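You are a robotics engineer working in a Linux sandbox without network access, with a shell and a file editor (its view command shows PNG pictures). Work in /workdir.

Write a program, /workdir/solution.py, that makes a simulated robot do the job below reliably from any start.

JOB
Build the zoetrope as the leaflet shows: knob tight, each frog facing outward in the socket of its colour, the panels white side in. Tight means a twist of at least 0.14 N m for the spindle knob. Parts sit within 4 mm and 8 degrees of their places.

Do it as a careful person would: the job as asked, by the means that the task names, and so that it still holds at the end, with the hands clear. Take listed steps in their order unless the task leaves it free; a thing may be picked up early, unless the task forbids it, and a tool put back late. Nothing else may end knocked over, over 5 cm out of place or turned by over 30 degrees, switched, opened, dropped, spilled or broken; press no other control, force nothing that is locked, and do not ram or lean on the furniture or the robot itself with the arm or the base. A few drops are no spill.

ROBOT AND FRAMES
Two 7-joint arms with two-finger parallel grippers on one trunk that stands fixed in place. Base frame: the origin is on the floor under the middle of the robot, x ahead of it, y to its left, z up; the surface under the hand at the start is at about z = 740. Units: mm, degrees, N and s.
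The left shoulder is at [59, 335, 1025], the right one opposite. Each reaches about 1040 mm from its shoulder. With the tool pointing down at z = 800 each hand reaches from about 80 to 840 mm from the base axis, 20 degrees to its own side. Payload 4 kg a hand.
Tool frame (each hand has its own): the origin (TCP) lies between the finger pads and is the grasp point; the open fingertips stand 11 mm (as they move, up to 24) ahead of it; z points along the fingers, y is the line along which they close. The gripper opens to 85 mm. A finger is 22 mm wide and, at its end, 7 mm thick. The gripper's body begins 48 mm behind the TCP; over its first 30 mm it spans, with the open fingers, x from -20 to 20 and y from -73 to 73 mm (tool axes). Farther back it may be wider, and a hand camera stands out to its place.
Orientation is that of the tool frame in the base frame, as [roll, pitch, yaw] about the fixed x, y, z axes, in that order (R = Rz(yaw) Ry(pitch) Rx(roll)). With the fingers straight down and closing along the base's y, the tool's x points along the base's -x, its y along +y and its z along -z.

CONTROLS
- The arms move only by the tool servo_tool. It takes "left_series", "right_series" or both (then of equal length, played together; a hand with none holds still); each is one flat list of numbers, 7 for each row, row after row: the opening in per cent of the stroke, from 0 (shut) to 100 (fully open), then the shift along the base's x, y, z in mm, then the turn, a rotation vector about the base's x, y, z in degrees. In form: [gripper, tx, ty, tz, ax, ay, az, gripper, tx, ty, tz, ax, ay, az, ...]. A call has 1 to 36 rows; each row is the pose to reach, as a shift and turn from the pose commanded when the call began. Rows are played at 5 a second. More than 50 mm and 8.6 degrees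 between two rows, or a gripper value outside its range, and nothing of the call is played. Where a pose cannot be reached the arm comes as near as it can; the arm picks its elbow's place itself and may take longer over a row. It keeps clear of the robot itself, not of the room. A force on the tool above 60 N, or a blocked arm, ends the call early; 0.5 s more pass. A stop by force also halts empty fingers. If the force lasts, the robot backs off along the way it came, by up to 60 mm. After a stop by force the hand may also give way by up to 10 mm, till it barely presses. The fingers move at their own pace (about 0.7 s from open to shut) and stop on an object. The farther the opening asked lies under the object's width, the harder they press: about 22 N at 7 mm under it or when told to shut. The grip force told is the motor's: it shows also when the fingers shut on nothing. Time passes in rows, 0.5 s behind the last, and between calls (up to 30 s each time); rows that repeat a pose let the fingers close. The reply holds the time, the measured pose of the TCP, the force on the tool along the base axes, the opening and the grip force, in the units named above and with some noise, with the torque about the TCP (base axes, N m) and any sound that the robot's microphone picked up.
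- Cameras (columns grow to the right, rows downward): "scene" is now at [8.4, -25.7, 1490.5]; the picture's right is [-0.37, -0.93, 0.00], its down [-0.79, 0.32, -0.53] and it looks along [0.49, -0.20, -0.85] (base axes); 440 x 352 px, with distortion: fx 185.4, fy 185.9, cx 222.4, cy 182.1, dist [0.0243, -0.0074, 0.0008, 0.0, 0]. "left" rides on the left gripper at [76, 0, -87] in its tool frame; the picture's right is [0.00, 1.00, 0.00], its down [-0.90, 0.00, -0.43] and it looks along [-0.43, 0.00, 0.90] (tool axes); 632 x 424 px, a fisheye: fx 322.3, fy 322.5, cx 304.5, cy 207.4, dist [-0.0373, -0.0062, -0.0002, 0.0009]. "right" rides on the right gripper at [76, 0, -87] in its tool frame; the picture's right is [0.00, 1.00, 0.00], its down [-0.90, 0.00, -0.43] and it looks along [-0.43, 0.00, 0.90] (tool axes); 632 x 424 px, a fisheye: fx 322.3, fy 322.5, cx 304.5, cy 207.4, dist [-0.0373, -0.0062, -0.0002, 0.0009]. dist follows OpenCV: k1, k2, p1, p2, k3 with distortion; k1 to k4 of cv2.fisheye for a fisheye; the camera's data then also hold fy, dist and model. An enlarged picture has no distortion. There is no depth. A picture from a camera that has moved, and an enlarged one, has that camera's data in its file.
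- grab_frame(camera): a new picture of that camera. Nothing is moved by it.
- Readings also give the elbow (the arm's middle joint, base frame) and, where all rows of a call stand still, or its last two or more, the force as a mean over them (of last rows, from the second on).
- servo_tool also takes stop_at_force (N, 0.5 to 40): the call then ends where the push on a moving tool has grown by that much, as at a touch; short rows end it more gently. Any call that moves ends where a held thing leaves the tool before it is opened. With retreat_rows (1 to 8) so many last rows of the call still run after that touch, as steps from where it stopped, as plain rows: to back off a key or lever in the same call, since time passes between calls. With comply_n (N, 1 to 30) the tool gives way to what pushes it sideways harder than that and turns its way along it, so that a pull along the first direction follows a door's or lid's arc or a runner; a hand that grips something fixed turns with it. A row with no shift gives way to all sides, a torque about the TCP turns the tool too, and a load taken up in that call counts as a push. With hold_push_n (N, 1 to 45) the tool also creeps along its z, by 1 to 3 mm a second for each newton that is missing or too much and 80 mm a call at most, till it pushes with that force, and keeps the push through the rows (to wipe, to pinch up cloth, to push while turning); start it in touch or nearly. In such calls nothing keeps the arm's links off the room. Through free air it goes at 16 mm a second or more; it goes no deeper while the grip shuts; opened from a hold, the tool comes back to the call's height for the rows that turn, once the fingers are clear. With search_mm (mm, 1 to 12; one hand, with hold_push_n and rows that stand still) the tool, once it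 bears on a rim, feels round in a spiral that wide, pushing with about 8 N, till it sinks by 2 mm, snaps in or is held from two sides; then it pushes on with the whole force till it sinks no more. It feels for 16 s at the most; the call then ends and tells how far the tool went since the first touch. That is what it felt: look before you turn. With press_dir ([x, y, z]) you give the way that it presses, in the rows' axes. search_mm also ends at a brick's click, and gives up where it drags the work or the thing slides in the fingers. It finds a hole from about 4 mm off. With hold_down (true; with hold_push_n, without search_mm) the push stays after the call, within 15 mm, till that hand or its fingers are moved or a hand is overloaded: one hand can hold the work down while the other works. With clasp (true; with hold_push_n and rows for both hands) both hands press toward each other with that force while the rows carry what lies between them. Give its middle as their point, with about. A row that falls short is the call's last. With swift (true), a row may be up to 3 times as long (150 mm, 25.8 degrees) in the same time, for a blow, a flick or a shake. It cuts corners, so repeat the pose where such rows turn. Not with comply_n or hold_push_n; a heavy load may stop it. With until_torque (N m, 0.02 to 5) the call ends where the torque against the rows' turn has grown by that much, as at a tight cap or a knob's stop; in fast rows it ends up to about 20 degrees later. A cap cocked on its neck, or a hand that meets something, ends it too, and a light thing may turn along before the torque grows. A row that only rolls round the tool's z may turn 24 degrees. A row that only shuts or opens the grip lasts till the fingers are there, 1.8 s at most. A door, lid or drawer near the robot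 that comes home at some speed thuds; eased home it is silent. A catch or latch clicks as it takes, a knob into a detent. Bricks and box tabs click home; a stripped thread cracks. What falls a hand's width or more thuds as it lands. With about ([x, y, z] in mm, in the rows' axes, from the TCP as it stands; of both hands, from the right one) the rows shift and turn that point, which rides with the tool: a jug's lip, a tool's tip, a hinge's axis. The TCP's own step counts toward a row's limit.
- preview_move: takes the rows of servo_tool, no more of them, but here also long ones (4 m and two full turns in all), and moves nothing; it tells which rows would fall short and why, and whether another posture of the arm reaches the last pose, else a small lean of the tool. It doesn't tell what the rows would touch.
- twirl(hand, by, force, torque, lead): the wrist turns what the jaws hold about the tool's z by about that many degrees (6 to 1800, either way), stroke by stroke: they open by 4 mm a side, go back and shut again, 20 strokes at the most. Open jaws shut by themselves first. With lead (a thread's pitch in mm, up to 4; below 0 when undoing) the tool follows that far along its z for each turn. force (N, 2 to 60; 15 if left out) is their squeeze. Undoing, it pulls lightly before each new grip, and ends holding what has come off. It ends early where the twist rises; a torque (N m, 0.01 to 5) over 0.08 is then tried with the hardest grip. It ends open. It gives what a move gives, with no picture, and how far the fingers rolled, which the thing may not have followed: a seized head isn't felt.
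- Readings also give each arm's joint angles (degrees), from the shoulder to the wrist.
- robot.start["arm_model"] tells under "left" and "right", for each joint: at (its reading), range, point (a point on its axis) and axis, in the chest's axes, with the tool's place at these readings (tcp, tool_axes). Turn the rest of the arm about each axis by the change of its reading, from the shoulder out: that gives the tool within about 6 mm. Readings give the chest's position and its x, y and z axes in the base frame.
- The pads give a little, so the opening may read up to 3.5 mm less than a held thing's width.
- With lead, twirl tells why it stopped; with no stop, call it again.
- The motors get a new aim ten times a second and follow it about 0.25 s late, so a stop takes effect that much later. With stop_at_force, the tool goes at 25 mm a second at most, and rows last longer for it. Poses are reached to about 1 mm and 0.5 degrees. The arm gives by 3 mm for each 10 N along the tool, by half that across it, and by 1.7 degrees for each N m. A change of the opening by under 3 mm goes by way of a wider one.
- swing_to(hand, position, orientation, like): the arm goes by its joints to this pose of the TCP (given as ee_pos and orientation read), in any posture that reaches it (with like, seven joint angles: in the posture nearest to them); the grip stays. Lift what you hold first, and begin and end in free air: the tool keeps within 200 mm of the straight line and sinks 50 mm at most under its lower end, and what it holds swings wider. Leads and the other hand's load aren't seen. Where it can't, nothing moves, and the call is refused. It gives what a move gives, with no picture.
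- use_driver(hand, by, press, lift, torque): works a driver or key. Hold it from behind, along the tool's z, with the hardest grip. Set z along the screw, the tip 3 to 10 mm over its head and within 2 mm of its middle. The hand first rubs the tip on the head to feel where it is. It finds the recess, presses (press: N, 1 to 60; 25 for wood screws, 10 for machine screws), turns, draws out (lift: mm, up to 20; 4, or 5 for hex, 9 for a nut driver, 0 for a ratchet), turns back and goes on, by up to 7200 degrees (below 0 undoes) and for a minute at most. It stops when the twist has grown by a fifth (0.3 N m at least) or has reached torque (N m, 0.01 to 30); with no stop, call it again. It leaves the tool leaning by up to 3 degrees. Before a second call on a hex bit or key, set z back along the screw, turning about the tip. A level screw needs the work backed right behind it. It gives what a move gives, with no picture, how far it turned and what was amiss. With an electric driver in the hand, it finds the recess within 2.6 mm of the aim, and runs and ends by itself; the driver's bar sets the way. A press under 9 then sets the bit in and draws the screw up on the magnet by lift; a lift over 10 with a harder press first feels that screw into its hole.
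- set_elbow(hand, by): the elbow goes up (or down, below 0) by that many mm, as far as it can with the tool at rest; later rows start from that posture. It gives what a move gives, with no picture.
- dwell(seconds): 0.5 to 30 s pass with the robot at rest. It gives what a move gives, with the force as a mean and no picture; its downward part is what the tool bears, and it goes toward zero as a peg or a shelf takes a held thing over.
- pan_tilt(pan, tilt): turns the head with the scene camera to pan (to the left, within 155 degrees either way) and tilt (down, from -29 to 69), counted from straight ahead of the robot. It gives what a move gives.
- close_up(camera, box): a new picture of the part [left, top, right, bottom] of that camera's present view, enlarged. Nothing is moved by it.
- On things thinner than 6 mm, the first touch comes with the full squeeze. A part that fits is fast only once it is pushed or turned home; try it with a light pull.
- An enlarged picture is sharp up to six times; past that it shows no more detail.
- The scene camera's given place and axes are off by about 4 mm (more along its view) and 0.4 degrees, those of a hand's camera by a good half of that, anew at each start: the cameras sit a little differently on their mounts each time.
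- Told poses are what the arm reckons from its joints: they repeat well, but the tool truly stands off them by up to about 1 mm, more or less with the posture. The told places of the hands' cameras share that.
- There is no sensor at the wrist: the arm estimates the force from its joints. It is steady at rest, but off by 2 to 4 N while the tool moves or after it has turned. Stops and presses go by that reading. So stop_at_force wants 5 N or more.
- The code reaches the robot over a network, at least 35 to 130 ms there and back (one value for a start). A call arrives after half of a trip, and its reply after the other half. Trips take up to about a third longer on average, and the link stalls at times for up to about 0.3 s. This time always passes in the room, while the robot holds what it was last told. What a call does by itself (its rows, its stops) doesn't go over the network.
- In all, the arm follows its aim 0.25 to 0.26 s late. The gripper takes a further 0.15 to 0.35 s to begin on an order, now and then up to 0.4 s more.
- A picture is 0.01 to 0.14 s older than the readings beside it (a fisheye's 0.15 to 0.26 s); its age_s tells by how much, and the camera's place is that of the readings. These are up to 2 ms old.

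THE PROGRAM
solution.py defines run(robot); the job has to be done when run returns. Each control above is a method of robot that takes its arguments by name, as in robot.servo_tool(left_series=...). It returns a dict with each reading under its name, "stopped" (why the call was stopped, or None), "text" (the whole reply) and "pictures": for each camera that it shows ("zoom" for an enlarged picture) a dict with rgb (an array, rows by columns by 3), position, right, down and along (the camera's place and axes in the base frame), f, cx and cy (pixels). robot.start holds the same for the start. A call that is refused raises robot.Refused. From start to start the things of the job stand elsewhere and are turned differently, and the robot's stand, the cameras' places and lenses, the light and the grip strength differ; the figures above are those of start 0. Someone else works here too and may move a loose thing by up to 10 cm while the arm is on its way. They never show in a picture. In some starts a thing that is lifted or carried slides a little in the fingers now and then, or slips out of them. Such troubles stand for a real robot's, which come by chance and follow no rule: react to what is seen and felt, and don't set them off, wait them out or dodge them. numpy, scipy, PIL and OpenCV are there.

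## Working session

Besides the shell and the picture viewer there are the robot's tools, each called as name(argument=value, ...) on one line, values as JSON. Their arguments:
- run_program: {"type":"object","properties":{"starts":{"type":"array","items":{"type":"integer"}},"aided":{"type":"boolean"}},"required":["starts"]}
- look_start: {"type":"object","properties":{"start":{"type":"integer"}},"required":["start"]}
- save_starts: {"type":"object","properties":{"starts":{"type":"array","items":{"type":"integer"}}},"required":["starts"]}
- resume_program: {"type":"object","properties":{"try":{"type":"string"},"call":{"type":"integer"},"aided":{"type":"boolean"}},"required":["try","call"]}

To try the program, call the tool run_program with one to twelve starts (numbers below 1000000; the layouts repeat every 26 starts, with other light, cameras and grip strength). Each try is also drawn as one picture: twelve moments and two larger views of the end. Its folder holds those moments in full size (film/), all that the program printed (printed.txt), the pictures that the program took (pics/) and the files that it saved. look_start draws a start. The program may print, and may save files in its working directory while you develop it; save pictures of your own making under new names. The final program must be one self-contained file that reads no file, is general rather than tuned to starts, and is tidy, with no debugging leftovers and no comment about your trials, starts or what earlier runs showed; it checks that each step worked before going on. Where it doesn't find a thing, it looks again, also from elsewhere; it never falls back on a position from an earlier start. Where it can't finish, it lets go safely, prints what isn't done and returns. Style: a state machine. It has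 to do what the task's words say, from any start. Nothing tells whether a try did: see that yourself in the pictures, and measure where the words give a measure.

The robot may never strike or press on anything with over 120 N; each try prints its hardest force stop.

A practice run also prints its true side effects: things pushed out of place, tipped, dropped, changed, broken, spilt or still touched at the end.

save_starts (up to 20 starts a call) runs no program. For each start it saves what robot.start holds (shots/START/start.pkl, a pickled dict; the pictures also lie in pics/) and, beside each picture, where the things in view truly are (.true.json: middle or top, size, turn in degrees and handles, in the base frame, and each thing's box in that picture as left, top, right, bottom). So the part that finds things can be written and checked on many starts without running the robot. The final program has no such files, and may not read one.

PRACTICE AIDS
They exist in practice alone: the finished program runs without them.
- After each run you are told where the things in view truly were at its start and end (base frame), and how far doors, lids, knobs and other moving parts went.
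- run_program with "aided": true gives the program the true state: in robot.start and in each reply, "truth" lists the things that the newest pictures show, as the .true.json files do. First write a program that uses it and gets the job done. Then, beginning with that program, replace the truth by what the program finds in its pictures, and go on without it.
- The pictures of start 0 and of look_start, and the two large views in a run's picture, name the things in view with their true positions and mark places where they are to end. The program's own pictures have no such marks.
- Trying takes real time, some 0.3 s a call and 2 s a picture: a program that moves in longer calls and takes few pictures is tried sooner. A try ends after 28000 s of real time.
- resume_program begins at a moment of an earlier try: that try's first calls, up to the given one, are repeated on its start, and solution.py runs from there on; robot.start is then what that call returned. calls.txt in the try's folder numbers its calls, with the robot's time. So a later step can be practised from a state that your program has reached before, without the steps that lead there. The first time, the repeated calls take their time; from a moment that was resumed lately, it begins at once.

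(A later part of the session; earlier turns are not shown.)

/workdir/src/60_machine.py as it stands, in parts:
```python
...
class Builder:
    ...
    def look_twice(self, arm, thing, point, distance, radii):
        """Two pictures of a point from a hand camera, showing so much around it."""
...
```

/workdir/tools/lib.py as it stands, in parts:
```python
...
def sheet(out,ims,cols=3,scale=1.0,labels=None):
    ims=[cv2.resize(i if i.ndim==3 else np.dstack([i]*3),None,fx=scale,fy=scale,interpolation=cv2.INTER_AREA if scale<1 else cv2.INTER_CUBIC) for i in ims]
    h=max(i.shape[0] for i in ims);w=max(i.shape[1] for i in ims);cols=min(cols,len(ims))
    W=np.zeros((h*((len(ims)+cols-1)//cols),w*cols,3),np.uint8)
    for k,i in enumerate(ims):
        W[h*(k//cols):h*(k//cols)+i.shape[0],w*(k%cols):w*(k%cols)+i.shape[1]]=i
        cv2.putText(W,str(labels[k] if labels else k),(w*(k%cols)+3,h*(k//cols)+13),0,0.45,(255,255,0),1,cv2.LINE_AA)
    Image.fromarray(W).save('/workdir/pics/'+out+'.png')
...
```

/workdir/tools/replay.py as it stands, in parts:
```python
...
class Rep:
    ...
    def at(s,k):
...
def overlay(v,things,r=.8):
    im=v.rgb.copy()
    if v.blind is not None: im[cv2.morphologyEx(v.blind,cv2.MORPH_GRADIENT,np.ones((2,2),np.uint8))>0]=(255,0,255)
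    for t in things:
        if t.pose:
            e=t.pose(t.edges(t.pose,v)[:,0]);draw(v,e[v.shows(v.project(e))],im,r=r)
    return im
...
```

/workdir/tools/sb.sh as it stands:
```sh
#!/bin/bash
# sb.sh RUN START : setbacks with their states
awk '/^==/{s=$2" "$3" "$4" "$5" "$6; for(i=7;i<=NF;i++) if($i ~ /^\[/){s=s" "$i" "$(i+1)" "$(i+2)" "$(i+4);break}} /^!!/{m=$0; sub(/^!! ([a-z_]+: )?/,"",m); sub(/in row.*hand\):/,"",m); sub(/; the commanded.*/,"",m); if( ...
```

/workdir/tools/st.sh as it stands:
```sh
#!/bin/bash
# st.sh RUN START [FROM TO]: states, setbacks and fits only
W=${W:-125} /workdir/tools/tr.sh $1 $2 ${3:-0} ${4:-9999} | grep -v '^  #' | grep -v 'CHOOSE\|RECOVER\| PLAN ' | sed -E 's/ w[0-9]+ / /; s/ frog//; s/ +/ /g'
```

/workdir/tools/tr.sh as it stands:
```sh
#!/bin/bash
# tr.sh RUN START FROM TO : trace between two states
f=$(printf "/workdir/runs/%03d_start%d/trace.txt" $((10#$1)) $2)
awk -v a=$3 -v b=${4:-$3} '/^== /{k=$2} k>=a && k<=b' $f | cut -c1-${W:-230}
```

run_program(starts=[102,103,104,105,106,107,108,109,110,111,112,113], aided=true)

```text
start 102: the program ran to its end; ended at 2221 s after 1101 calls; force stops 0; side effects: none; picture: runs/026_start102/film.png
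truly, at the start (base frame, mm): zoetrope foot middle [515.0, -255.0, 781.0], turned -94.0 degrees; zoetrope platter middle [395.0, -567.0, 771.0], turned 120.0 degrees; hopping frog middle [548.0, -88.0, 761.0], turned -2.0 degrees; drum panel middle [322.0, 160.0, 801.0], turned -90.0 degrees; hopping frog middle [330.0, -223.0, 756.0], turned -169.0 degrees; drum panel middle [360.0, 160.0, 801.0], turned -90.0 degrees; hopping frog middle [661.0, 125.0, 773.0], turned -54.0 degrees; drum panel middle [398.0, 160.0, 801.0], turned -90.0 degrees; hopping frog middle [348.0, -301.0, 758.0], turned 0.0 degrees; drum panel middle [436.0, 160.0, 801.0], turned -90.0 degrees; hopping frog middle [327.0, -348.0, 752.0], turned -169.0 degrees; drum panel middle [474.0, 160.0, 801.0], turned -90.0 degrees; hopping frog middle [317.0, 256.0, 776.0], turned -98.0 degrees; drum panel middle [512.0, 160.0, 801.0], turned -90.0 degrees; hopping frog middle [334.0, -183.0, 753.0], turned 144.0 degrees; drum panel middle [550.0, 160.0, 801.0], turned -90.0 degrees
truly, at the end (base frame, mm): zoetrope foot middle [514.0, -254.0, 781.0], turned -94.0 degrees; zoetrope platter middle [514.0, -254.0, 792.0], turned 53.0 degrees; hopping frog middle [567.0, -294.0, 799.0], turned 53.0 degrees; drum panel middle [430.0, -191.0, 828.0], turned -127.0 degrees; hopping frog middle [580.0, -245.0, 805.0], turned 98.0 degrees; drum panel middle [499.0, -148.0, 828.0], turned -172.0 degrees; hopping frog middle [554.0, -201.0, 811.0], turned 143.0 degrees; drum panel middle [578.0, -170.0, 828.0], turned 143.0 degrees; hopping frog middle [505.0, -189.0, 815.0], turned -172.0 degrees; drum panel middle [619.0, -239.0, 828.0], turned 98.0 degrees; hopping frog middle [462.0, -215.0,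 817.0], turned -126.0 degrees; drum panel middle [599.0, -318.0, 828.0], turned 53.0 degrees; hopping frog middle [450.0, -263.0, 814.0], turned -82.0 degrees; drum panel middle [410.0, -269.0, 828.0], turned -82.0 degrees; hopping frog middle [476.0, -306.0, 808.0], turned -37.0 degrees; drum panel middle [451.0, -339.0, 828.0], turned -37.0 degrees
18 fitted loca:green pick:orange pick:orange carr:pink loca:blue take:teal carr:p5 carr:p6

start 103: the program ran to its end; ended at 1589 s after 846 calls; force stops 0; side effects: none; picture: runs/026_start103/film.png
truly, at the start (base frame, mm): zoetrope foot middle [438.0, -50.0, 781.0], turned 8.0 degrees; zoetrope platter middle [554.0, -458.0, 771.0], turned -4.0 degrees; hopping frog middle [521.0, 141.0, 772.0], turned -13.0 degrees; drum panel middle [372.0, 360.0, 801.0], turned -90.0 degrees; hopping frog middle [379.0, 440.0, 767.0], turned -6.0 degrees; drum panel middle [410.0, 360.0, 801.0], turned -90.0 degrees; hopping frog middle [330.0, 120.0, 773.0], turned 25.0 degrees; drum panel middle [448.0, 360.0, 801.0], turned -90.0 degrees; hopping frog middle [690.0, 280.0, 777.0], turned 75.0 degrees; drum panel middle [486.0, 360.0, 801.0], turned -90.0 degrees; hopping frog middle [629.0, -67.0, 779.0], turned 31.0 degrees; drum panel middle [524.0, 360.0, 801.0], turned -90.0 degrees; hopping frog middle [525.0, 221.0, 787.0], turned 25.0 degrees; drum panel middle [562.0, 360.0, 801.0], turned -90.0 degrees; hopping frog middle [583.0, 102.0, 770.0], turned -137.0 degrees; drum panel middle [600.0, 360.0, 801.0], turned -90.0 degrees
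truly, at the end (base frame, mm): zoetrope foot middle [438.0, -50.0, 781.0], turned 8.0 degrees; zoetrope platter middle [438.0, -49.0, 792.0], turned 60.0 degrees; hopping frog middle [495.0, -82.0, 799.0], turned 60.0 degrees; drum panel middle [385.0, -141.0, 828.0], turned -30.0 degrees; hopping frog middle [502.0, -33.0, 805.0], turned 104.0 degrees; drum panel middle [335.0, -76.0, 828.0], turned -75.0 degrees; hopping frog middle [471.0, 8.0, 811.0], turned 150.0 degrees; drum panel middle [465.0, -152.0, 828.0], turned 15.0 degrees; hopping frog middle [421.0, 14.0, 815.0], turned -165.0 degrees; drum panel middle [346.0, 4.0, 828.0], turned -120.0 degrees; hopping frog middle [381.0, -16.0, 817.0], turned -120.0 degrees; drum panel middle [540.0, -22.0, 828.0], turned 105.0 degrees; hopping frog middle [375.0, -66.0, 814.0], turned -76.0 degrees; drum panel middle [491.0, 42.0, 828.0], turned 150.0 degrees; hopping frog middle [405.0, -106.0, 808.0], turned -30.0 degrees; drum panel middle [530.0, -103.0, 828.0], turned 60.0 degrees
18 fitted carr:yellow carr:p7 carr:p4 pick:p4

start 104: the program ran to its end; ended at 1969 s after 1019 calls; force stops 0; side effects: none; picture: runs/026_start104/film.png
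truly, at the start (base frame, mm): zoetrope foot middle [458.0, -252.0, 781.0], turned 45.0 degrees; zoetrope platter middle [600.0, -624.0, 771.0], turned -88.0 degrees; hopping frog middle [621.0, -84.0, 761.0], turned -121.0 degrees; drum panel middle [372.0, 160.0, 801.0], turned -90.0 degrees; hopping frog middle [725.0, 40.0, 767.0], turned 9.0 degrees; drum panel middle [410.0, 160.0, 801.0], turned -90.0 degrees; hopping frog middle [586.0, 240.0, 773.0], turned 55.0 degrees; drum panel middle [448.0, 160.0, 801.0], turned -90.0 degrees; hopping frog middle [607.0, 8.0, 788.0], turned -109.0 degrees; drum panel middle [486.0, 160.0, 801.0], turned -90.0 degrees; hopping frog middle [387.0, -92.0, 779.0], turned 103.0 degrees; drum panel middle [524.0, 160.0, 801.0], turned -90.0 degrees; hopping frog middle [468.0, 254.0, 776.0], turned -22.0 degrees; drum panel middle [562.0, 160.0, 801.0], turned -90.0 degrees; hopping frog middle [674.0, 119.0, 770.0], turned -30.0 degrees; drum panel middle [600.0, 160.0, 801.0], turned -90.0 degrees
truly, at the end (base frame, mm): zoetrope foot middle [458.0, -253.0, 781.0], turned 44.0 degrees; zoetrope platter middle [458.0, -253.0, 792.0], turned 21.0 degrees; hopping frog middle [481.0, -314.0, 799.0], turned 21.0 degrees; drum panel middle [420.0, -154.0, 828.0], turned -159.0 degrees; hopping frog middle [519.0, -280.0, 805.0], turned 66.0 degrees; drum panel middle [557.0, -216.0, 828.0], turned 111.0 degrees; hopping frog middle [520.0, -229.0, 811.0], turned 111.0 degrees; drum panel middle [554.0, -297.0, 828.0], turned 65.0 degrees; hopping frog middle [485.0, -192.0, 815.0], turned 156.0 degrees; drum panel middle [495.0, -352.0, 828.0], turned 20.0 degrees; hopping frog middle [435.0, -191.0, 817.0], turned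 -160.0 degrees; drum panel middle [502.0, -157.0, 828.0], turned 156.0 degrees; hopping frog middle [398.0, -226.0, 814.0], turned -114.0 degrees; drum panel middle [361.0, -209.0, 828.0], turned -114.0 degrees; hopping frog middle [397.0, -276.0, 808.0], turned -69.0 degrees; drum panel middle [414.0, -350.0, 828.0], turned -24.0 degrees
18 fitted carr:platter loca:platter carr:teal carr:p4 carr:p1

start 105: the program ran to its end; ended at 3132 s after 1356 calls; force stops 0; side effects: none; picture: runs/026_start105/film.png
truly, at the start (base frame, mm): zoetrope foot middle [573.0, -94.0, 781.0], turned 103.0 degrees; zoetrope platter middle [581.0, -414.0, 771.0], turned -92.0 degrees; hopping frog middle [649.0, 67.0, 761.0], turned -148.0 degrees; drum panel middle [422.0, 310.0, 801.0], turned -90.0 degrees; hopping frog middle [415.0, -53.0, 767.0], turned -16.0 degrees; drum panel middle [460.0, 310.0, 801.0], turned -90.0 degrees; hopping frog middle [717.0, 166.0, 773.0], turned -94.0 degrees; drum panel middle [498.0, 310.0, 801.0], turned -90.0 degrees; hopping frog middle [413.0, 181.0, 788.0], turned 71.0 degrees; drum panel middle [536.0, 310.0, 801.0], turned -90.0 degrees; hopping frog middle [552.0, 62.0, 754.0], turned -105.0 degrees; drum panel middle [574.0, 310.0, 801.0], turned -90.0 degrees; hopping frog middle [722.0, 348.0, 776.0], turned 94.0 degrees; drum panel middle [612.0, 310.0, 801.0], turned -90.0 degrees; hopping frog middle [494.0, 194.0, 781.0], turned -90.0 degrees; drum panel middle [650.0, 310.0, 801.0], turned -90.0 degrees
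truly, at the end (base frame, mm): zoetrope foot middle [573.0, -94.0, 781.0], turned 103.0 degrees; zoetrope platter middle [573.0, -94.0, 792.0], turned 77.0 degrees; hopping frog middle [638.0, -109.0, 799.0], turned 76.0 degrees; drum panel middle [518.0, -4.0, 828.0], turned -148.0 degrees; hopping frog middle [630.0, -59.0, 805.0], turned 121.0 degrees; drum panel middle [482.0, -151.0, 828.0], turned -58.0 degrees; hopping frog middle [589.0, -29.0, 811.0], turned 167.0 degrees; drum panel middle [629.0, -184.0, 828.0], turned 32.0 degrees; hopping frog middle [541.0, -36.0, 815.0], turned -148.0 degrees; drum panel middle [529.0, -50.0, 827.0], turned -65.0 degrees; hopping frog middle [509.0, -79.0, 817.0], turned -103.0 degrees; drum panel middle [470.0, -69.0, 828.0], turned -103.0 degrees; hopping frog middle [518.0, -128.0, 814.0], turned -58.0 degrees; drum panel middle [598.0, 9.0, 828.0], turned 167.0 degrees; hopping frog middle [558.0, -157.0, 808.0], turned -14.0 degrees; drum panel middle [665.0, -37.0, 828.0], turned 122.0 degrees
17 fitted carr:green loca:green loca:green carr:p5 carr:p4 loca:p4 loca:p4 loca:p4 loca:p4 loca:p4 loca:p4 loca:p4 loca:p4 loca:p4 TIMEOUT

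start 106: the program ran to its end; ended at 1957 s after 1155 calls; force stops 0; side effects: none; picture: runs/026_start106/film.png
truly, at the start (base frame, mm): zoetrope foot middle [436.0, -139.0, 781.0], turned -178.0 degrees; zoetrope platter middle [463.0, -534.0, 771.0], turned -1.0 degrees; hopping frog middle [531.0, 8.0, 761.0], turned 48.0 degrees; drum panel middle [272.0, 260.0, 801.0], turned -90.0 degrees; hopping frog middle [227.0, 127.0, 767.0], turned 59.0 degrees; drum panel middle [310.0, 260.0, 801.0], turned -90.0 degrees; hopping frog middle [633.0, 198.0, 773.0], turned -116.0 degrees; drum panel middle [348.0, 260.0, 801.0], turned -90.0 degrees; hopping frog middle [412.0, 46.0, 788.0], turned -138.0 degrees; drum panel middle [386.0, 260.0, 801.0], turned -90.0 degrees; hopping frog middle [380.0, 354.0, 779.0], turned 1.0 degrees; drum panel middle [424.0, 260.0, 801.0], turned -90.0 degrees; hopping frog middle [390.0, 176.0, 787.0], turned -86.0 degrees; drum panel middle [462.0, 260.0, 801.0], turned -90.0 degrees; hopping frog middle [546.0, 90.0, 781.0], turned -147.0 degrees; drum panel middle [500.0, 260.0, 801.0], turned -90.0 degrees
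truly, at the end (base frame, mm): zoetrope foot middle [400.0, -81.0, 781.0], turned 179.0 degrees; zoetrope platter middle [400.0, -81.0, 792.0], turned 59.0 degrees; hopping frog middle [456.0, -114.0, 799.0], turned 59.0 degrees; drum panel middle [454.0, 10.0, 828.0], turned 149.0 degrees; drum panel middle [502.0, -54.0, 828.0], turned 104.0 degrees; hopping frog middle [434.0, -24.0, 811.0], turned 149.0 degrees; drum panel middle [491.0, -135.0, 828.0], turned 59.0 degrees; hopping frog middle [383.0, -17.0, 815.0], turned -166.0 degrees; drum panel middle [427.0, -185.0, 828.0], turned 14.0 degrees; hopping frog middle [343.0, -47.0, 817.0], turned -121.0 degrees; drum panel middle [346.0, -172.0, 828.0], turned -31.0 degrees; hopping frog middle [336.0, -97.0, 814.0], turned -75.0 degrees; drum panel middle [297.0, -107.0, 828.0], turned -75.0 degrees; hopping frog middle [366.0, -137.0, 808.0], turned -31.0 degrees; drum panel middle [309.0, -27.0, 828.0], turned -121.0 degrees; hopping frog middle [416.0, -144.0, 802.0], turned 14.0 degrees
17 fitted carr:orange sear:orange sear:orange sear:orange sear:orange carr:p2 offe:p2 rele:p2 carr:p5

start 107: the program ran to its end; ended at 1830 s after 880 calls; force stops 0; side effects: none; picture: runs/026_start107/film.png
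truly, at the start (base frame, mm): zoetrope foot middle [578.0, -166.0, 781.0], turned 17.0 degrees; zoetrope platter middle [629.0, -551.0, 771.0], turned -99.0 degrees; hopping frog middle [540.0, -5.0, 761.0], turned -4.0 degrees; drum panel middle [422.0, 260.0, 801.0], turned -90.0 degrees; hopping frog middle [736.0, 326.0, 767.0], turned 162.0 degrees; drum panel middle [460.0, 260.0, 801.0], turned -90.0 degrees; hopping frog middle [496.0, 334.0, 773.0], turned 120.0 degrees; drum panel middle [498.0, 260.0, 801.0], turned -90.0 degrees; hopping frog middle [622.0, 132.0, 788.0], turned 80.0 degrees; drum panel middle [536.0, 260.0, 801.0], turned -90.0 degrees; hopping frog middle [727.0, 220.0, 779.0], turned 122.0 degrees; drum panel middle [574.0, 260.0, 801.0], turned -90.0 degrees; hopping frog middle [369.0, 212.0, 776.0], turned -121.0 degrees; drum panel middle [612.0, 260.0, 801.0], turned -90.0 degrees; hopping frog middle [495.0, 67.0, 781.0], turned -153.0 degrees; drum panel middle [650.0, 260.0, 801.0], turned -90.0 degrees
truly, at the end (base frame, mm): zoetrope foot middle [578.0, -166.0, 781.0], turned 17.0 degrees; zoetrope platter middle [578.0, -166.0, 792.0], turned -23.0 degrees; hopping frog middle [552.0, -227.0, 799.0], turned -23.0 degrees; drum panel middle [537.0, -68.0, 828.0], turned -158.0 degrees; hopping frog middle [603.0, -228.0, 805.0], turned 23.0 degrees; drum panel middle [618.0, -264.0, 828.0], turned 22.0 degrees; hopping frog middle [639.0, -192.0, 811.0], turned 69.0 degrees; drum panel middle [480.0, -125.0, 828.0], turned -113.0 degrees; hopping frog middle [639.0, -141.0, 815.0], turned 112.0 degrees; drum panel middle [480.0, -207.0, 828.0], turned -68.0 degrees; hopping frog middle [603.0, -105.0, 817.0],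 turned 157.0 degrees; drum panel middle [618.0, -68.0, 828.0], turned 158.0 degrees; hopping frog middle [553.0, -106.0, 814.0], turned -158.0 degrees; drum panel middle [676.0, -126.0, 828.0], turned 112.0 degrees; hopping frog middle [518.0, -141.0, 808.0], turned -112.0 degrees; drum panel middle [676.0, -207.0, 828.0], turned 68.0 degrees
17 fitted carr:green carr:p8 plan:p8 plan:p8 plan:p8 plan:p8 plan:p8 carr:p3 plan:p8 plan:p8 plan:p8 plan:p8 plan:p8 plan:p8

start 108: the program ran to its end; ended at 1995 s after 984 calls; force stops 0; side effects: none; picture: runs/026_start108/film.png
truly, at the start (base frame, mm): zoetrope foot middle [576.0, -28.0, 781.0], turned 98.0 degrees; zoetrope platter middle [592.0, -386.0, 771.0], turned 87.0 degrees; hopping frog middle [783.0, 363.0, 761.0], turned 27.0 degrees; drum panel middle [422.0, 360.0, 801.0], turned -90.0 degrees; hopping frog middle [571.0, 458.0, 767.0], turned -65.0 degrees; drum panel middle [460.0, 360.0, 801.0], turned -90.0 degrees; hopping frog middle [427.0, 5.0, 773.0], turned -10.0 degrees; drum panel middle [498.0, 360.0, 801.0], turned -90.0 degrees; hopping frog middle [561.0, 275.0, 788.0], turned 177.0 degrees; drum panel middle [536.0, 360.0, 801.0], turned -90.0 degrees; hopping frog middle [426.0, -133.0, 779.0], turned 131.0 degrees; drum panel middle [574.0, 360.0, 801.0], turned -90.0 degrees; hopping frog middle [385.0, 333.0, 776.0], turned 79.0 degrees; drum panel middle [612.0, 360.0, 801.0], turned -90.0 degrees; hopping frog middle [369.0, 124.0, 770.0], turned -161.0 degrees; drum panel middle [650.0, 360.0, 801.0], turned -90.0 degrees
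truly, at the end (base frame, mm): zoetrope foot middle [576.0, -26.0, 781.0], turned 98.0 degrees; zoetrope platter middle [576.0, -26.0, 792.0], turned 91.0 degrees; hopping frog middle [642.0, -25.0, 799.0], turned 91.0 degrees; drum panel middle [652.0, -100.0, 828.0], turned 46.0 degrees; hopping frog middle [622.0, 22.0, 805.0], turned 136.0 degrees; drum panel middle [650.0, 50.0, 828.0], turned 136.0 degrees; hopping frog middle [575.0, 40.0, 811.0], turned -179.0 degrees; drum panel middle [707.0, 77.0, 742.0], turned -176.0 degrees; hopping frog middle [529.0, 20.0, 815.0], turned -134.0 degrees; drum panel middle [575.0, 80.0, 828.0], turned -179.0 degrees; hopping frog middle [510.0, -27.0, 817.0], turned -89.0 degrees; drum panel middle [577.0, -132.0, 828.0], turned 1.0 degrees; hopping frog middle [531.0, -73.0, 814.0], turned -44.0 degrees; drum panel middle [502.0, -102.0, 828.0], turned -44.0 degrees; hopping frog middle [577.0, -91.0, 808.0], turned 1.0 degrees; drum panel middle [470.0, -27.0, 828.0], turned -89.0 degrees
17 fitted carr:blue carr:teal carr:p5 carr:p3 carr:p1 plan:p1 plan:p1 pick:p1 plan:p1 plan:p1 plan:p1 plan:p1 plan:p1 plan:p1 plan:p1 plan:p1

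start 109: the program ran to its end; ended at 2063 s after 1000 calls; force stops 0; side effects: none; picture: runs/026_start109/film.png
truly, at the start (base frame, mm): zoetrope foot middle [505.0, -233.0, 781.0], turned -85.0 degrees; zoetrope platter middle [554.0, -658.0, 771.0], turned -20.0 degrees; hopping frog middle [548.0, -121.0, 757.0], turned -64.0 degrees; drum panel middle [322.0, 160.0, 801.0], turned -90.0 degrees; hopping frog middle [395.0, 238.0, 767.0], turned 40.0 degrees; drum panel middle [360.0, 160.0, 801.0], turned -90.0 degrees; hopping frog middle [646.0, 19.0, 773.0], turned -76.0 degrees; drum panel middle [398.0, 160.0, 801.0], turned -90.0 degrees; hopping frog middle [276.0, -179.0, 777.0], turned -72.0 degrees; drum panel middle [436.0, 160.0, 801.0], turned -90.0 degrees; hopping frog middle [285.0, 64.0, 779.0], turned -85.0 degrees; drum panel middle [474.0, 160.0, 801.0], turned -90.0 degrees; hopping frog middle [306.0, 251.0, 776.0], turned 111.0 degrees; drum panel middle [512.0, 160.0, 801.0], turned -90.0 degrees; hopping frog middle [356.0, -344.0, 770.0], turned 120.0 degrees; drum panel middle [550.0, 160.0, 801.0], turned -90.0 degrees
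truly, at the end (base frame, mm): zoetrope foot middle [505.0, -233.0, 781.0], turned -85.0 degrees; zoetrope platter middle [505.0, -233.0, 792.0], turned -86.0 degrees; hopping frog middle [439.0, -238.0, 799.0], turned -86.0 degrees; drum panel middle [611.0, -226.0, 828.0], turned 94.0 degrees; hopping frog middle [462.0, -283.0, 805.0], turned -41.0 degrees; drum panel middle [585.0, -303.0, 828.0], turned 49.0 degrees; hopping frog middle [510.0, -300.0, 811.0], turned 4.0 degrees; drum panel middle [512.0, -339.0, 828.0], turned 4.0 degrees; hopping frog middle [555.0, -276.0, 815.0], turned 49.0 degrees; drum panel middle [436.0, -313.0, 828.0], turned -41.0 degrees; hopping frog middle [571.0, -228.0, 817.0], turned 95.0 degrees; drum panel middle [399.0, -241.0, 828.0], turned -86.0 degrees; hopping frog middle [548.0, -184.0, 814.0], turned 139.0 degrees; drum panel middle [575.0, -153.0, 828.0], turned 139.0 degrees; hopping frog middle [501.0, -168.0, 808.0], turned -176.0 degrees; drum panel middle [425.0, -164.0, 828.0], turned -131.0 degrees
18 fitted loca:orange carr:orange loca:pink loca:green carr:p5 carr:p6

start 110: the program ran to its end; ended at 1694 s after 913 calls; force stops 0; side effects: none; picture: runs/026_start110/film.png
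truly, at the start (base frame, mm): zoetrope foot middle [514.0, -35.0, 781.0], turned 150.0 degrees; zoetrope platter middle [592.0, -419.0, 771.0], turned 161.0 degrees; hopping frog middle [430.0, 177.0, 772.0], turned -47.0 degrees; drum panel middle [372.0, 360.0, 801.0], turned -90.0 degrees; hopping frog middle [650.0, 184.0, 778.0], turned -65.0 degrees; drum panel middle [410.0, 360.0, 801.0], turned -90.0 degrees; hopping frog middle [446.0, 125.0, 773.0], turned 88.0 degrees; drum panel middle [448.0, 360.0, 801.0], turned -90.0 degrees; hopping frog middle [325.0, 440.0, 777.0], turned 114.0 degrees; drum panel middle [486.0, 360.0, 801.0], turned -90.0 degrees; hopping frog middle [731.0, 312.0, 779.0], turned 40.0 degrees; drum panel middle [524.0, 360.0, 801.0], turned -90.0 degrees; hopping frog middle [506.0, 253.0, 787.0], turned -158.0 degrees; drum panel middle [562.0, 360.0, 801.0], turned -90.0 degrees; hopping frog middle [336.0, 30.0, 770.0], turned 37.0 degrees; drum panel middle [600.0, 360.0, 801.0], turned -90.0 degrees
truly, at the end (base frame, mm): zoetrope foot middle [514.0, -35.0, 781.0], turned 150.0 degrees; zoetrope platter middle [514.0, -35.0, 792.0], turned 160.0 degrees; hopping frog middle [536.0, 27.0, 799.0], turned 160.0 degrees; drum panel middle [559.0, -131.0, 828.0], turned 25.0 degrees; hopping frog middle [486.0, 25.0, 805.0], turned -154.0 degrees; drum panel middle [583.0, 77.0, 748.0], turned -124.0 degrees; hopping frog middle [452.0, -13.0, 811.0], turned -109.0 degrees; drum panel middle [418.0, -80.0, 828.0], turned -65.0 degrees; hopping frog middle [454.0, -63.0, 815.0], turned -65.0 degrees; drum panel middle [610.0, 10.0, 828.0], turned 115.0 degrees; hopping frog middle [492.0, -97.0, 817.0], turned -20.0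 degrees; drum panel middle [478.0, -135.0, 828.0], turned -20.0 degrees; hopping frog middle [542.0, -94.0, 814.0], turned 25.0 degrees; drum panel middle [414.0, 1.0, 828.0], turned -110.0 degrees; hopping frog middle [575.0, -57.0, 808.0], turned 70.0 degrees; drum panel middle [469.0, 61.0, 828.0], turned -155.0 degrees
17 fitted carr:platter carr:teal carr:p8 rele:p8 carr:p2 plan:p2 plan:p2 plan:p2 plan:p2 plan:p2 plan:p2 plan:p2 plan:p2 plan:p2 plan:p2 plan:p2

start 111: the program ran to its end; ended at 1746 s after 907 calls; force stops 0; side effects: none; picture: runs/026_start111/film.png
truly, at the start (base frame, mm): zoetrope foot middle [462.0, -122.0, 781.0], turned -93.0 degrees; zoetrope platter middle [371.0, -534.0, 771.0], turned 24.0 degrees; hopping frog middle [633.0, 129.0, 761.0], turned -109.0 degrees; drum panel middle [272.0, 248.0, 801.0], turned -88.0 degrees; hopping frog middle [450.0, 47.0, 778.0], turned 12.0 degrees; drum panel middle [309.0, 250.0, 801.0], turned -88.0 degrees; hopping frog middle [507.0, 21.0, 773.0], turned -120.0 degrees; drum panel middle [347.0, 251.0, 801.0], turned -88.0 degrees; hopping frog middle [240.0, 95.0, 777.0], turned 70.0 degrees; drum panel middle [385.0, 252.0, 801.0], turned -88.0 degrees; hopping frog middle [623.0, 302.0, 779.0], turned 171.0 degrees; drum panel middle [423.0, 254.0, 801.0], turned -88.0 degrees; hopping frog middle [296.0, -56.0, 776.0], turned 104.0 degrees; drum panel middle [461.0, 255.0, 801.0], turned -88.0 degrees; hopping frog middle [239.0, -86.0, 770.0], turned -142.0 degrees; drum panel middle [499.0, 256.0, 801.0], turned -88.0 degrees
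truly, at the end (base frame, mm): zoetrope foot middle [462.0, -122.0, 781.0], turned -93.0 degrees; zoetrope platter middle [462.0, -122.0, 792.0], turned 27.0 degrees; hopping frog middle [492.0, -180.0, 799.0], turned 28.0 degrees; drum panel middle [414.0, -27.0, 828.0], turned -153.0 degrees; hopping frog middle [525.0, -142.0, 805.0], turned 72.0 degrees; drum panel middle [557.0, -73.0, 828.0], turned 117.0 degrees; hopping frog middle [522.0, -91.0, 811.0], turned 117.0 degrees; drum panel middle [563.0, -154.0, 828.0], turned 72.0 degrees; hopping frog middle [483.0, -59.0, 815.0], turned 162.0 degrees; drum panel middle [511.0, -217.0, 828.0], turned 27.0 degrees; hopping frog middle [432.0, -63.0, 817.0], turned -153.0 degrees; drum panel middle [362.0, -89.0, 828.0], turned -108.0 degrees; hopping frog middle [400.0, -101.0, 814.0], turned -109.0 degrees; drum panel middle [368.0, -169.0, 828.0], turned -63.0 degrees; hopping frog middle [404.0, -151.0, 808.0], turned -64.0 degrees; drum panel middle [495.0, -21.0, 828.0], turned 162.0 degrees
18 fitted carr:platter carr:teal carr:p1 carr:p5

start 112: the program ran to its end; ended at 2118 s after 1055 calls; force stops 0; side effects: none; picture: runs/026_start112/film.png
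truly, at the start (base frame, mm): zoetrope foot middle [406.0, -210.0, 781.0], turned -66.0 degrees; zoetrope platter middle [495.0, -567.0, 771.0], turned -104.0 degrees; hopping frog middle [552.0, 284.0, 761.0], turned 87.0 degrees; drum panel middle [352.0, 188.0, 801.0], turned -93.0 degrees; hopping frog middle [640.0, -94.0, 767.0], turned -5.0 degrees; drum panel middle [389.0, 187.0, 801.0], turned -93.0 degrees; hopping frog middle [629.0, -193.0, 773.0], turned 58.0 degrees; drum panel middle [427.0, 185.0, 801.0], turned -93.0 degrees; hopping frog middle [310.0, 65.0, 777.0], turned -27.0 degrees; drum panel middle [465.0, 183.0, 801.0], turned -93.0 degrees; hopping frog middle [687.0, 148.0, 779.0], turned 126.0 degrees; drum panel middle [503.0, 181.0, 801.0], turned -93.0 degrees; hopping frog middle [365.0, 35.0, 787.0], turned -50.0 degrees; drum panel middle [541.0, 179.0, 801.0], turned -93.0 degrees; hopping frog middle [478.0, 89.0, 781.0], turned 6.0 degrees; drum panel middle [579.0, 177.0, 801.0], turned -93.0 degrees
truly, at the end (base frame, mm): zoetrope foot middle [405.0, -210.0, 781.0], turned -66.0 degrees; zoetrope platter middle [405.0, -210.0, 792.0], turned -100.0 degrees; hopping frog middle [341.0, -198.0, 799.0], turned -100.0 degrees; drum panel middle [387.0, -316.0, 828.0], turned -10.0 degrees; hopping frog middle [351.0, -248.0, 805.0], turned -55.0 degrees; drum panel middle [510.0, -228.0, 828.0], turned 80.0 degrees; hopping frog middle [394.0, -275.0, 811.0], turned -10.0 degrees; drum panel middle [466.0, -297.0, 828.0], turned 35.0 degrees; hopping frog middle [443.0, -265.0, 815.0], turned 35.0 degrees; drum panel middle [301.0, -191.0, 828.0], turned -100.0 degrees; hopping frog middle [470.0, -222.0, 817.0],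 turned 80.0 degrees; drum panel middle [344.0, -122.0, 828.0], turned -145.0 degrees; hopping frog middle [459.0, -173.0, 814.0], turned 125.0 degrees; drum panel middle [424.0, -106.0, 828.0], turned 170.0 degrees; hopping frog middle [417.0, -146.0, 808.0], turned 170.0 degrees; drum panel middle [492.0, -149.0, 828.0], turned 125.0 degrees
18 fitted carr:platter loca:platter carr:blue carr:p4 carr:p2 loca:p2 inse:p1

start 113: the program ran to its end; ended at 2502 s after 1290 calls; force stops 0; side effects: none; picture: runs/026_start113/film.png
truly, at the start (base frame, mm): zoetrope foot middle [477.0, -93.0, 781.0], turned -38.0 degrees; zoetrope platter middle [484.0, -496.0, 771.0], turned 145.0 degrees; hopping frog middle [709.0, 345.0, 761.0], turned -111.0 degrees; drum panel middle [361.0, 299.0, 801.0], turned -90.0 degrees; hopping frog middle [588.0, 177.0, 778.0], turned 122.0 degrees; drum panel middle [399.0, 299.0, 801.0], turned -90.0 degrees; hopping frog middle [652.0, 30.0, 773.0], turned 101.0 degrees; drum panel middle [437.0, 299.0, 801.0], turned -90.0 degrees; hopping frog middle [330.0, 394.0, 777.0], turned 172.0 degrees; drum panel middle [475.0, 299.0, 801.0], turned -90.0 degrees; hopping frog middle [553.0, 82.0, 790.0], turned 93.0 degrees; drum panel middle [513.0, 299.0, 801.0], turned -90.0 degrees; hopping frog middle [637.0, -23.0, 776.0], turned -85.0 degrees; drum panel middle [551.0, 298.0, 801.0], turned -90.0 degrees; hopping frog middle [533.0, 150.0, 781.0], turned 69.0 degrees; drum panel middle [589.0, 298.0, 801.0], turned -90.0 degrees
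truly, at the end (base frame, mm): zoetrope foot middle [478.0, -93.0, 781.0], turned -38.0 degrees; zoetrope platter middle [477.0, -94.0, 792.0], turned 144.0 degrees; hopping frog middle [516.0, -40.0, 799.0], turned 144.0 degrees; drum panel middle [564.0, -157.0, 828.0], turned 54.0 degrees; hopping frog middle [467.0, -28.0, 805.0], turned -171.0 degrees; drum panel middle [493.0, -198.0, 828.0], turned 9.0 degrees; hopping frog middle [424.0, -54.0, 811.0], turned -126.0 degrees; drum panel middle [582.0, -77.0, 828.0], turned 99.0 degrees; hopping frog middle [412.0, -104.0, 815.0], turned -81.0 degrees; drum panel middle [415.0, -179.0, 828.0], turned -36.0 degrees; hopping frog middle [438.0, -147.0, 817.0], turned -36.0 degrees; drum panel middle [372.0, -110.0, 828.0], turned -81.0 degrees; hopping frog middle [487.0, -158.0, 814.0], turned 9.0 degrees; drum panel middle [392.0, -31.0, 828.0], turned -126.0 degrees; hopping frog middle [530.0, -132.0, 808.0], turned 54.0 degrees; drum panel middle [461.0, 11.0, 828.0], turned -171.0 degrees
18 fitted carr:knob carr:red pick:orange loca:orange take:orange loca:orange loca:orange loca:orange loca:green loca:orange loca:orange carr:p5 carr:p2 loca:p2
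```

```bash
cd /workdir; for s in 105 106 107 108 110 113 102; do echo "-- $s"; tools/sb.sh 26 $s | cut -c1-170 | uniq -f1 | head -14; done
```

```text
-- 105
63 CARRY green right [414 180 751] t0 | test drop green [576 -71 935] y140 t179
67 LOCATE green left [532 -11 812] t109 | green is not where it was
84 LOCATE green right [553 -308 751] t0 | green is not where it was
149 CARRY panel 5 left [574 310 751] t0 | test drop panel 5 [462 -28 993] y-103 t179
169 CARRY panel 4 left [536 310 751] t0 | test drop panel 4 [527 -48 1013] y-65 t179
179 LOCATE panel 4 right [455 235 906] t178 | panel 4 is not where it was
183 LOCATE panel 4 right [398 -171 851] t112 | panel 4 is not where it was
194 LOCATE panel 4 left [785 112 781] t85 | panel 4 is not where it was
198 LOCATE panel 4 right [834 -194 897] t91 | panel 4 is not where it was
201 LOCATE panel 4 right [768 -199 779] t89 | panel 4 is not where it was
206 LOCATE panel 4 right [837 -293 896] t90 | panel 4 is not where it was
209 LOCATE panel 4 right [760 -69 777] t33 | panel 4 is not where it was
212 LOCATE panel 4 right [771 -62 859] t177 | panel 4 is not where it was
217 LOCATE panel 4 right [438 -358 747] t89 | panel 4 is not where it was
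-- 106
52 CARRY orange right [224 127 740] t0 | test drop orange [270 90 894] y-22 t179
54 SEARCH orange right | orange is nowhere to be seen
94 SEARCH orange left | orange is nowhere to be seen
112 CARRY panel 2 right [309 260 751] t0 | test drop panel 2 [475 111 953] y10 t179
121 OFFER panel 2 right [504 10 746] t76 | panel 2 was not made out in hand
127 RELEASE panel 2 left [501 -55 777] t0 | panel 2 is not seen in its seat
170 CARRY panel 5 left [424 258 751] t0 | test drop panel 5 [512 66 954] y-39 t179
194 FINISH right t1939 w3309 | Not done: orange.
-- 107
51 CARRY green right [622 133 750] t0 | test drop green [573 -229 908] y85 t165
96 CARRY panel 8 left [688 261 751] t0 | test drop panel 8 [673 216 953] y-104 t179
103 PLAN panel 8 left [736 176 748] t88 | there is no way to take panel 8
107 PLAN panel 8 left [724 77 750] t91 | there is no way to take panel 8
132 PLAN panel 8 left [724 78 750] t91 | there is no way to take panel 8
136 PLAN panel 8 left [735 177 748] t88 | there is no way to take panel 8
140 PLAN panel 8 left [724 78 750] t91 | there is no way to take panel 8
162 CARRY panel 3 left [497 260 751] t0 | test drop panel 3 [482 89 954] y-100 t179
186 PLAN panel 8 left [724 77 750] t90 | there is no way to take panel 8
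190 PLAN panel 8 left [737 176 749] t90 | there is no way to take panel 8
194 PLAN panel 8 left [723 77 751] t91 | there is no way to take panel 8
198 PLAN panel 8 left [736 176 748] t90 | there is no way to take panel 8
202 PLAN panel 8 left [736 176 748] t89 | there is no way to take panel 8
206 PLAN panel 8 left [724 77 749] t90 | there is no way to take panel 8
-- 108
61 CARRY blue left [385 332 740] t0 | left arm stopped  held thing left tool
79 CARRY teal right [424 -133 740] t0 | test drop teal [538 -107 934] y76 t179
129 CARRY panel 5 left [573 359 751] t0 | test drop panel 5 [575 303 954] y70 t179
154 CARRY panel 3 left [498 359 751] t0 | test drop panel 3 [710 126 955] y-15 t179
155 RECOVER panel 3 left [498 359 751] t0 | left arm fell short by 5 mm and 1 degrees
167 CARRY panel 1 left [421 360 751] t0 | left arm stopped  held thing left tool
172 PLAN panel 1 left [705 127 742] t89 | there is no way to take panel 1
176 PLAN panel 1 left [713 27 743] t90 | there is no way to take panel 1
181 PICK panel 1 left [710 28 747] t90 | fingers shut to 68 mm, which is not panel 1
185 PLAN panel 1 left [706 127 742] t89 | there is no way to take panel 1
189 PLAN panel 1 left [706 126 742] t89 | there is no way to take panel 1
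193 PLAN panel 1 left [706 127 742] t89 | there is no way to take panel 1
197 PLAN panel 1 left [706 126 742] t89 | there is no way to take panel 1
205 PLAN panel 1 left [706 127 742] t89 | there is no way to take panel 1
-- 110
6 CARRY platter right [591 -419 751] t0 | test drop platter [541 -176 885] y49 t179
77 CARRY teal left [731 310 740] t0 | test drop teal [493 -96 913] y71 t179
97 CARRY panel 8 left [638 358 751] t0 | test drop panel 8 [578 162 953] y12 t179
112 RELEASE panel 8 left [548 64 777] t0 | panel 8 is not seen in its seat
157 CARRY panel 2 left [410 359 751] t0 | test drop panel 2 [548 227 955] y24 t163
168 PLAN panel 2 left [624 49 745] t87 | there is no way to take panel 2
176 PLAN panel 2 left [624 48 744] t86 | there is no way to take panel 2
180 PLAN panel 2 left [624 49 745] t87 | there is no way to take panel 2
195 PLAN panel 2 left [625 49 745] t87 | there is no way to take panel 2
207 PLAN panel 2 left [624 49 744] t88 | there is no way to take panel 2
211 PLAN panel 2 left [627 53 744] t86 | there is no way to take panel 2
215 PLAN panel 2 left [625 49 744] t87 | there is no way to take panel 2
222 FINISH left t1678 w2839 | Not done: panel 2.
-- 113
13 CARRY knob left [323 -193 739] t0 | test drop knob [492 -103 880] y-79 t179
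40 CARRY red left [706 345 740] t0 | test drop red [674 275 881] y-39 t179
62 PICK orange left [585 176 751] t0 | orange is not where it was
67 LOCATE orange left [585 176 751] t0 | orange is not where it was
109 TAKE_OVER orange left [544 106 900] t49 | orange is not where it was
115 LOCATE orange right [602 -275 761] t49 | orange is not where it was
118 LOCATE orange right [612 -297 779] t109 | orange is not where it was
121 LOCATE orange right [613 -296 772] t105 | orange is not where it was
124 LOCATE green left [315 376 775] t111 | green is not where it was
136 LOCATE orange right [604 -286 785] t113 | orange is not where it was
141 LOCATE orange right [608 -295 785] t117 | orange is not where it was
181 CARRY panel 5 left [511 299 751] t0 | left arm stopped  held thing left tool
211 CARRY panel 2 right [397 299 751] t0 | test drop panel 2 [513 -127 973] y-8 t170
217 LOCATE panel 2 right [710 125 775] t31 | panel 2 is not where it was
-- 102
3 LOCATE green right [351 -338 755] t117 | green is not where it was
8 PICK orange left [325 -197 755] t90 | left arm fell short by 13 mm and 1 degrees
18 PICK orange left [324 -196 756] t92 | fingers shut to 0 mm, which is not orange
51 CARRY pink right [523 -30 751] t0 | test drop pink [574 -269 896] y-14 t179
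107 LOCATE blue left [299 241 785] t121 | blue is not where it was
121 TAKE_OVER teal right [539 -2 894] t49 | teal is not where it was
145 CARRY panel 5 right [473 161 751] t0 | test drop panel 5 [490 103 954] y-72 t179
191 CARRY panel 6 right [511 159 751] t0 | test drop panel 6 [496 104 954] y91 t179
226 FINISH right t2194 w3709 | The zoetrope is built.
```

```bash
cd /workdir/tools; cat > /tmp/e.py <<'E'
from replay import *; import lib; from lib import _pp,_U; lib._log=lambda *a:None
ims=[];lb=[]
for st,k in ((107,102),(108,171),(110,167)):
    R=Rep(26,st); b,s=R.at(k); p=b.part
    views=b.look_twice(b.arm,p,p.place,200+p.size/2,(p.size/2+115,p.size+15))
    b2,_=R.at(k+1)
    for v in views: ims.append(overlay(v,[b2.part])); lb.append(f'{st}/{k}')
sheet('a',ims,3,.8,lb)
E
PYTHONPATH=$PYTHONPATH:. python3 /tmp/e.py
```

```text
(no output)
```

View /workdir/pics/a.png

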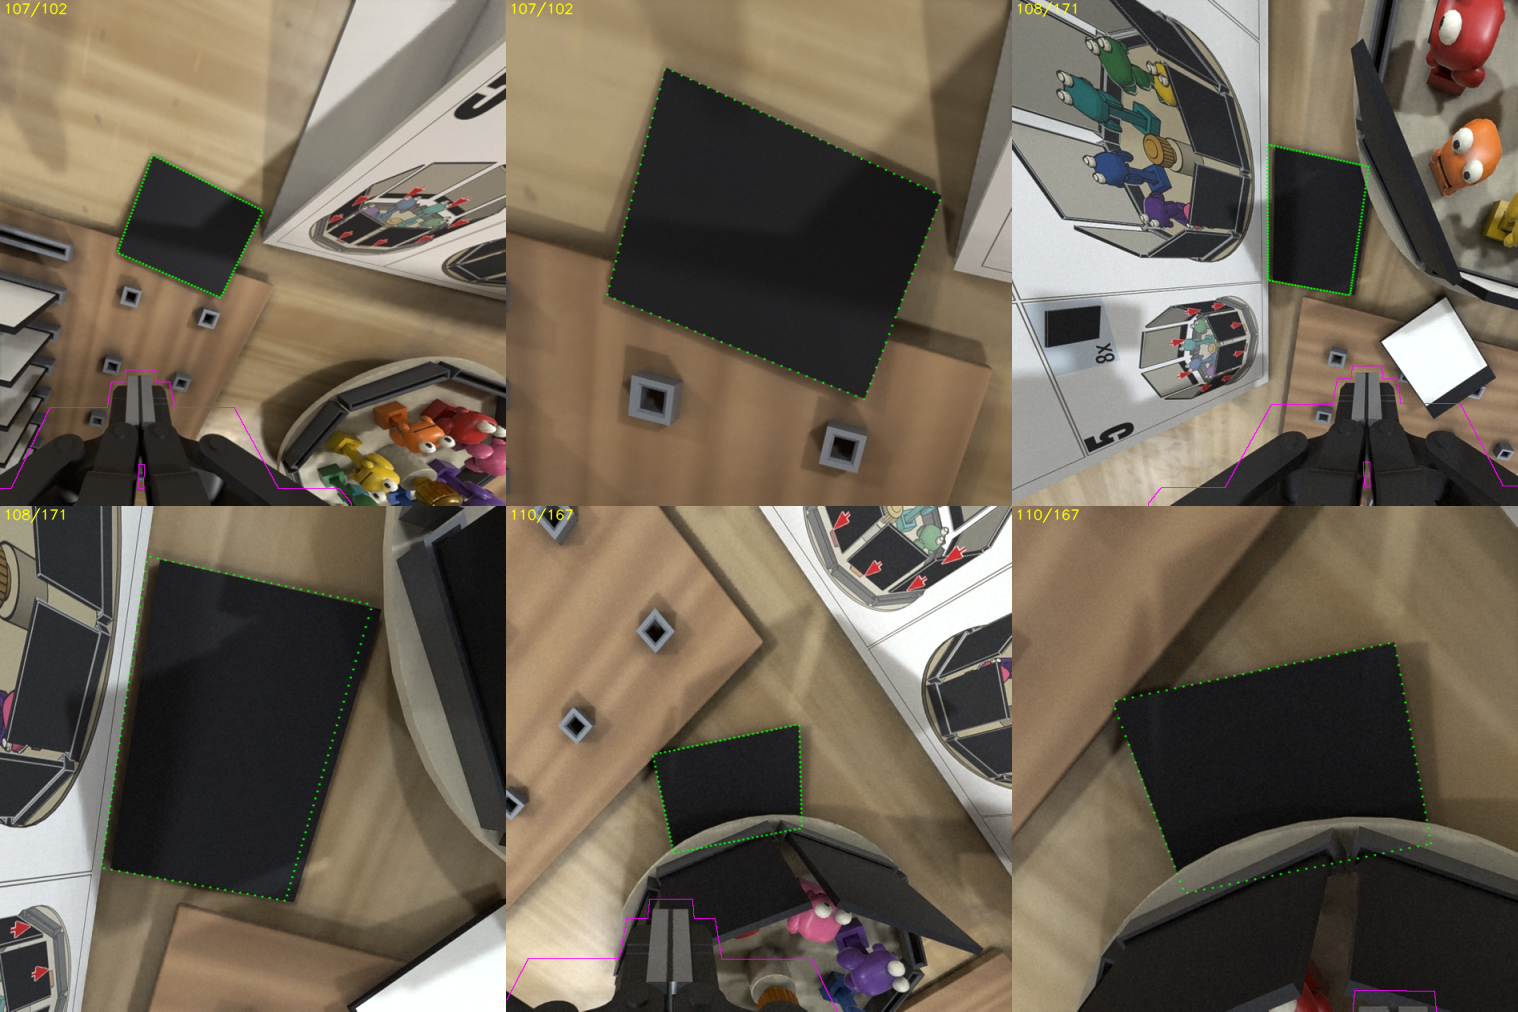

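```bash
cd /workdir; tools/st.sh 26 102 117 126 | cut -c1-170; tools/st.sh 26 113 60 68 | cut -c1-170;  tools/st.sh 26 113 104 122 | cut -c1-170; cd tools; python3 replay.py 26 113 62 108 109 115 2>&1 | grep -e "->"
```

```text
== 117 LOCATE teal left t1246.3 [329.5 -385.6 735.6] y100.9 t74.7 m0.99 
== 119 PICK teal left t1258.1 [330.1 -385.9 744.0] y94.7 t78.3 m0.98 c39.2 stNone spin0.0
 refit m1.00 d[-1.6 -0.9 -0. ] r[-0.1 0. 0.1] tip [-1.6 -0.8 -0.1]
== 120 OFFER teal right t1281.9 [330.6 -384.2 744.1] y94.8 t78.3 m0.98 
 refit m0.94 d[1.6 2.9 6.9] r[3.9 0.1 0. ] tip [ 1.7 -0.8 4.9]
== 121 TAKE_OVER teal right t1296.8 [539.0 -2.5 894.8] y89.9 t49.0 m0.98 
 refit m0.48 d[-1.3 0.1 -0.6] r[ 0. -0.1 0.2] tip [-1.4 0.2 -0.6]
!! take_over: the teal is not where it was
== 123 OFFER teal right t1310.0 [539.0 -2.5 894.8] y89.9 t49.0 m0.98 
 refit m0.87 d[ 0.7 3.8 -2.1] r[-0.2 0.1 0.1] tip [ 0.8 4. -1.9]
== 124 TAKE_OVER teal right t1322.2 [471.4 1.1 903.6] y90.1 t45.3 m0.98 
 refit m0.92 d[ 0.9 1. -0.1] r[ 0. -0. -0.] tip [ 0.9 0.9 -0.1]
== 125 CARRY teal left t1344.8 [470.4 0.2 903.7] y90.1 t45.3 m0.98 
== 126 SPIN teal left t1353.6 [470.4 0.2 903.7] y90.1 t45.3 m0.98 c9.2 st4 spin-90.0
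 refit m0.95 d[-0.3 -1.1 -0.8] r[ 0. 0. -0.1] tip [-0.3 -1.1 -0.8]
 platter [514.0 -254.3 772.7] y53.3 t0.0 d [-0.3 -1.1 -0.8] -0.1
 refit m0.91 d[-0.3 1.4 0. ] r[0. 0. 0.7] tip [-0.3 1.4 0. ]
 platter [513.7 -252.9 772.7] y-36.0 t0.0 d [-0.3 1.4 0. ] 0.7
== 60 LOCATE orange left t732.5 [586.8 176.5 751.0] y31.7 t0.0 m0.95 
== 62 PICK orange left t744.8 [585.3 176.4 751.0] y31.5 t0.0 m0.97 c2.3 st1 spin0.0
 refit m0.00 d[ 0. -0. -0.] r[0. 0. 0.] tip [0. 0. 0.]
 refit m0.00 d[ 0. -0. -0.] r[0. 0. 0.] tip [0. 0. 0.]
!! pick: the orange is not where it was
== 65 INSPECT left t755.2 
 refit m0.89 d[0. 0.3 0.3] r[-0. -0. -0.] tip [0. 0.3 0.3]
 refit m1.02 d[0.9 0. 0.5] r[-0.2 1.1 -0.6] tip [1.4 0.1 0.5]
== 67 LOCATE orange left t764.5 [585.3 176.4 751.0] y31.5 t0.0 m0.97 
!! locate: the orange is not where it was
== 105 LOCATE orange left t1036.2 [524.9 245.5 766.8] y-142.8 t90.5 m0.98 
== 107 PICK orange left t1045.2 [525.1 243.7 769.2] y175.0 t92.5 m0.95 c40.4 stNone spin0.0
 refit m1.02 d[-0.3 -1.6 -0. ] r[ 0. 0.1 -0.7] tip [-0.3 -1.1 0. ]
== 108 OFFER orange left t1064.9 [525.2 244.8 769.2] y175.7 t92.4 m0.95 
 refit m0.82 d[0. 3.1 0.6] r[ 1.8 0.3 -1.7] tip [-0.7 2.4 -0.3]
== 109 TAKE_OVER orange left t1078.4 [544.3 106.9 900.5] y62.8 t49.3 m0.95 
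 refit m0.16 d[0.1 0.1 0.1] r[-0. 0. 0.3] tip [0.2 0.2 0.1]
!! take_over: the orange is not where it was
== 111 SET_ASIDE orange left t1096.8 [544.3 106.9 900.5] y62.8 t49.3 m0.95 
== 113 INSPECT left t1116.8 
 refit m0.81 d[ 1.4 -1.7 0. ] r[-0. -0. -0.] tip [ 1.4 -1.7 0. ]
 refit m1.03 d[1. 0. 1.2] r[-0.4 0.8 -0.3] tip [1.4 0.2 1.2]
 refit m0.97 d[0.6 0. 0.8] r[-0. 0.1 0.2] tip [0.7 0.1 0.8]
 refit m0.97 d[1.1 0.3 1.1] r[ 0.1 0.5 -0.6] tip [1.6 0.2 1.1]
 refit m1.04 d[1.2 0.2 0.6] r[0.1 0.5 0.3] tip [1.7 0.1 0.6]
 refit m1.06 d[1. 0.4 0.7] r[-0.1 0.7 0. ] tip [1.6 0.5 0.7]
 refit m0.99 d[0.7 0.1 0.3] r[ 0.4 0.7 -0.2] tip [ 1.1 -0.2 0.3]
== 115 LOCATE orange right t1129.0 [602.7 -275.6 761.6] y63.4 t49.0 m0.95 
!! locate: the orange is not where it was
== 118 LOCATE orange right t1145.5 [612.5 -297.8 779.0] y103.5 t109.0 m0.67 
!! locate: the orange is not where it was
== 121 LOCATE orange right t1155.4 [613.7 -296.1 772.1] y119.8 t105.9 m0.64 
!! locate: the orange is not where it was
62 PICK -> State.RECOVER [585.3 176.4 751.0] y31.5 t0.0
108 OFFER -> State.TAKE_OVER [544.5 105.9 902.0] y60.9 t53.3
109 TAKE_OVER -> State.RECOVER [544.3 106.9 900.5] y62.8 t49.3
115 LOCATE -> State.RECOVER [612.5 -297.8 779.0] y103.5 t109.0
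```

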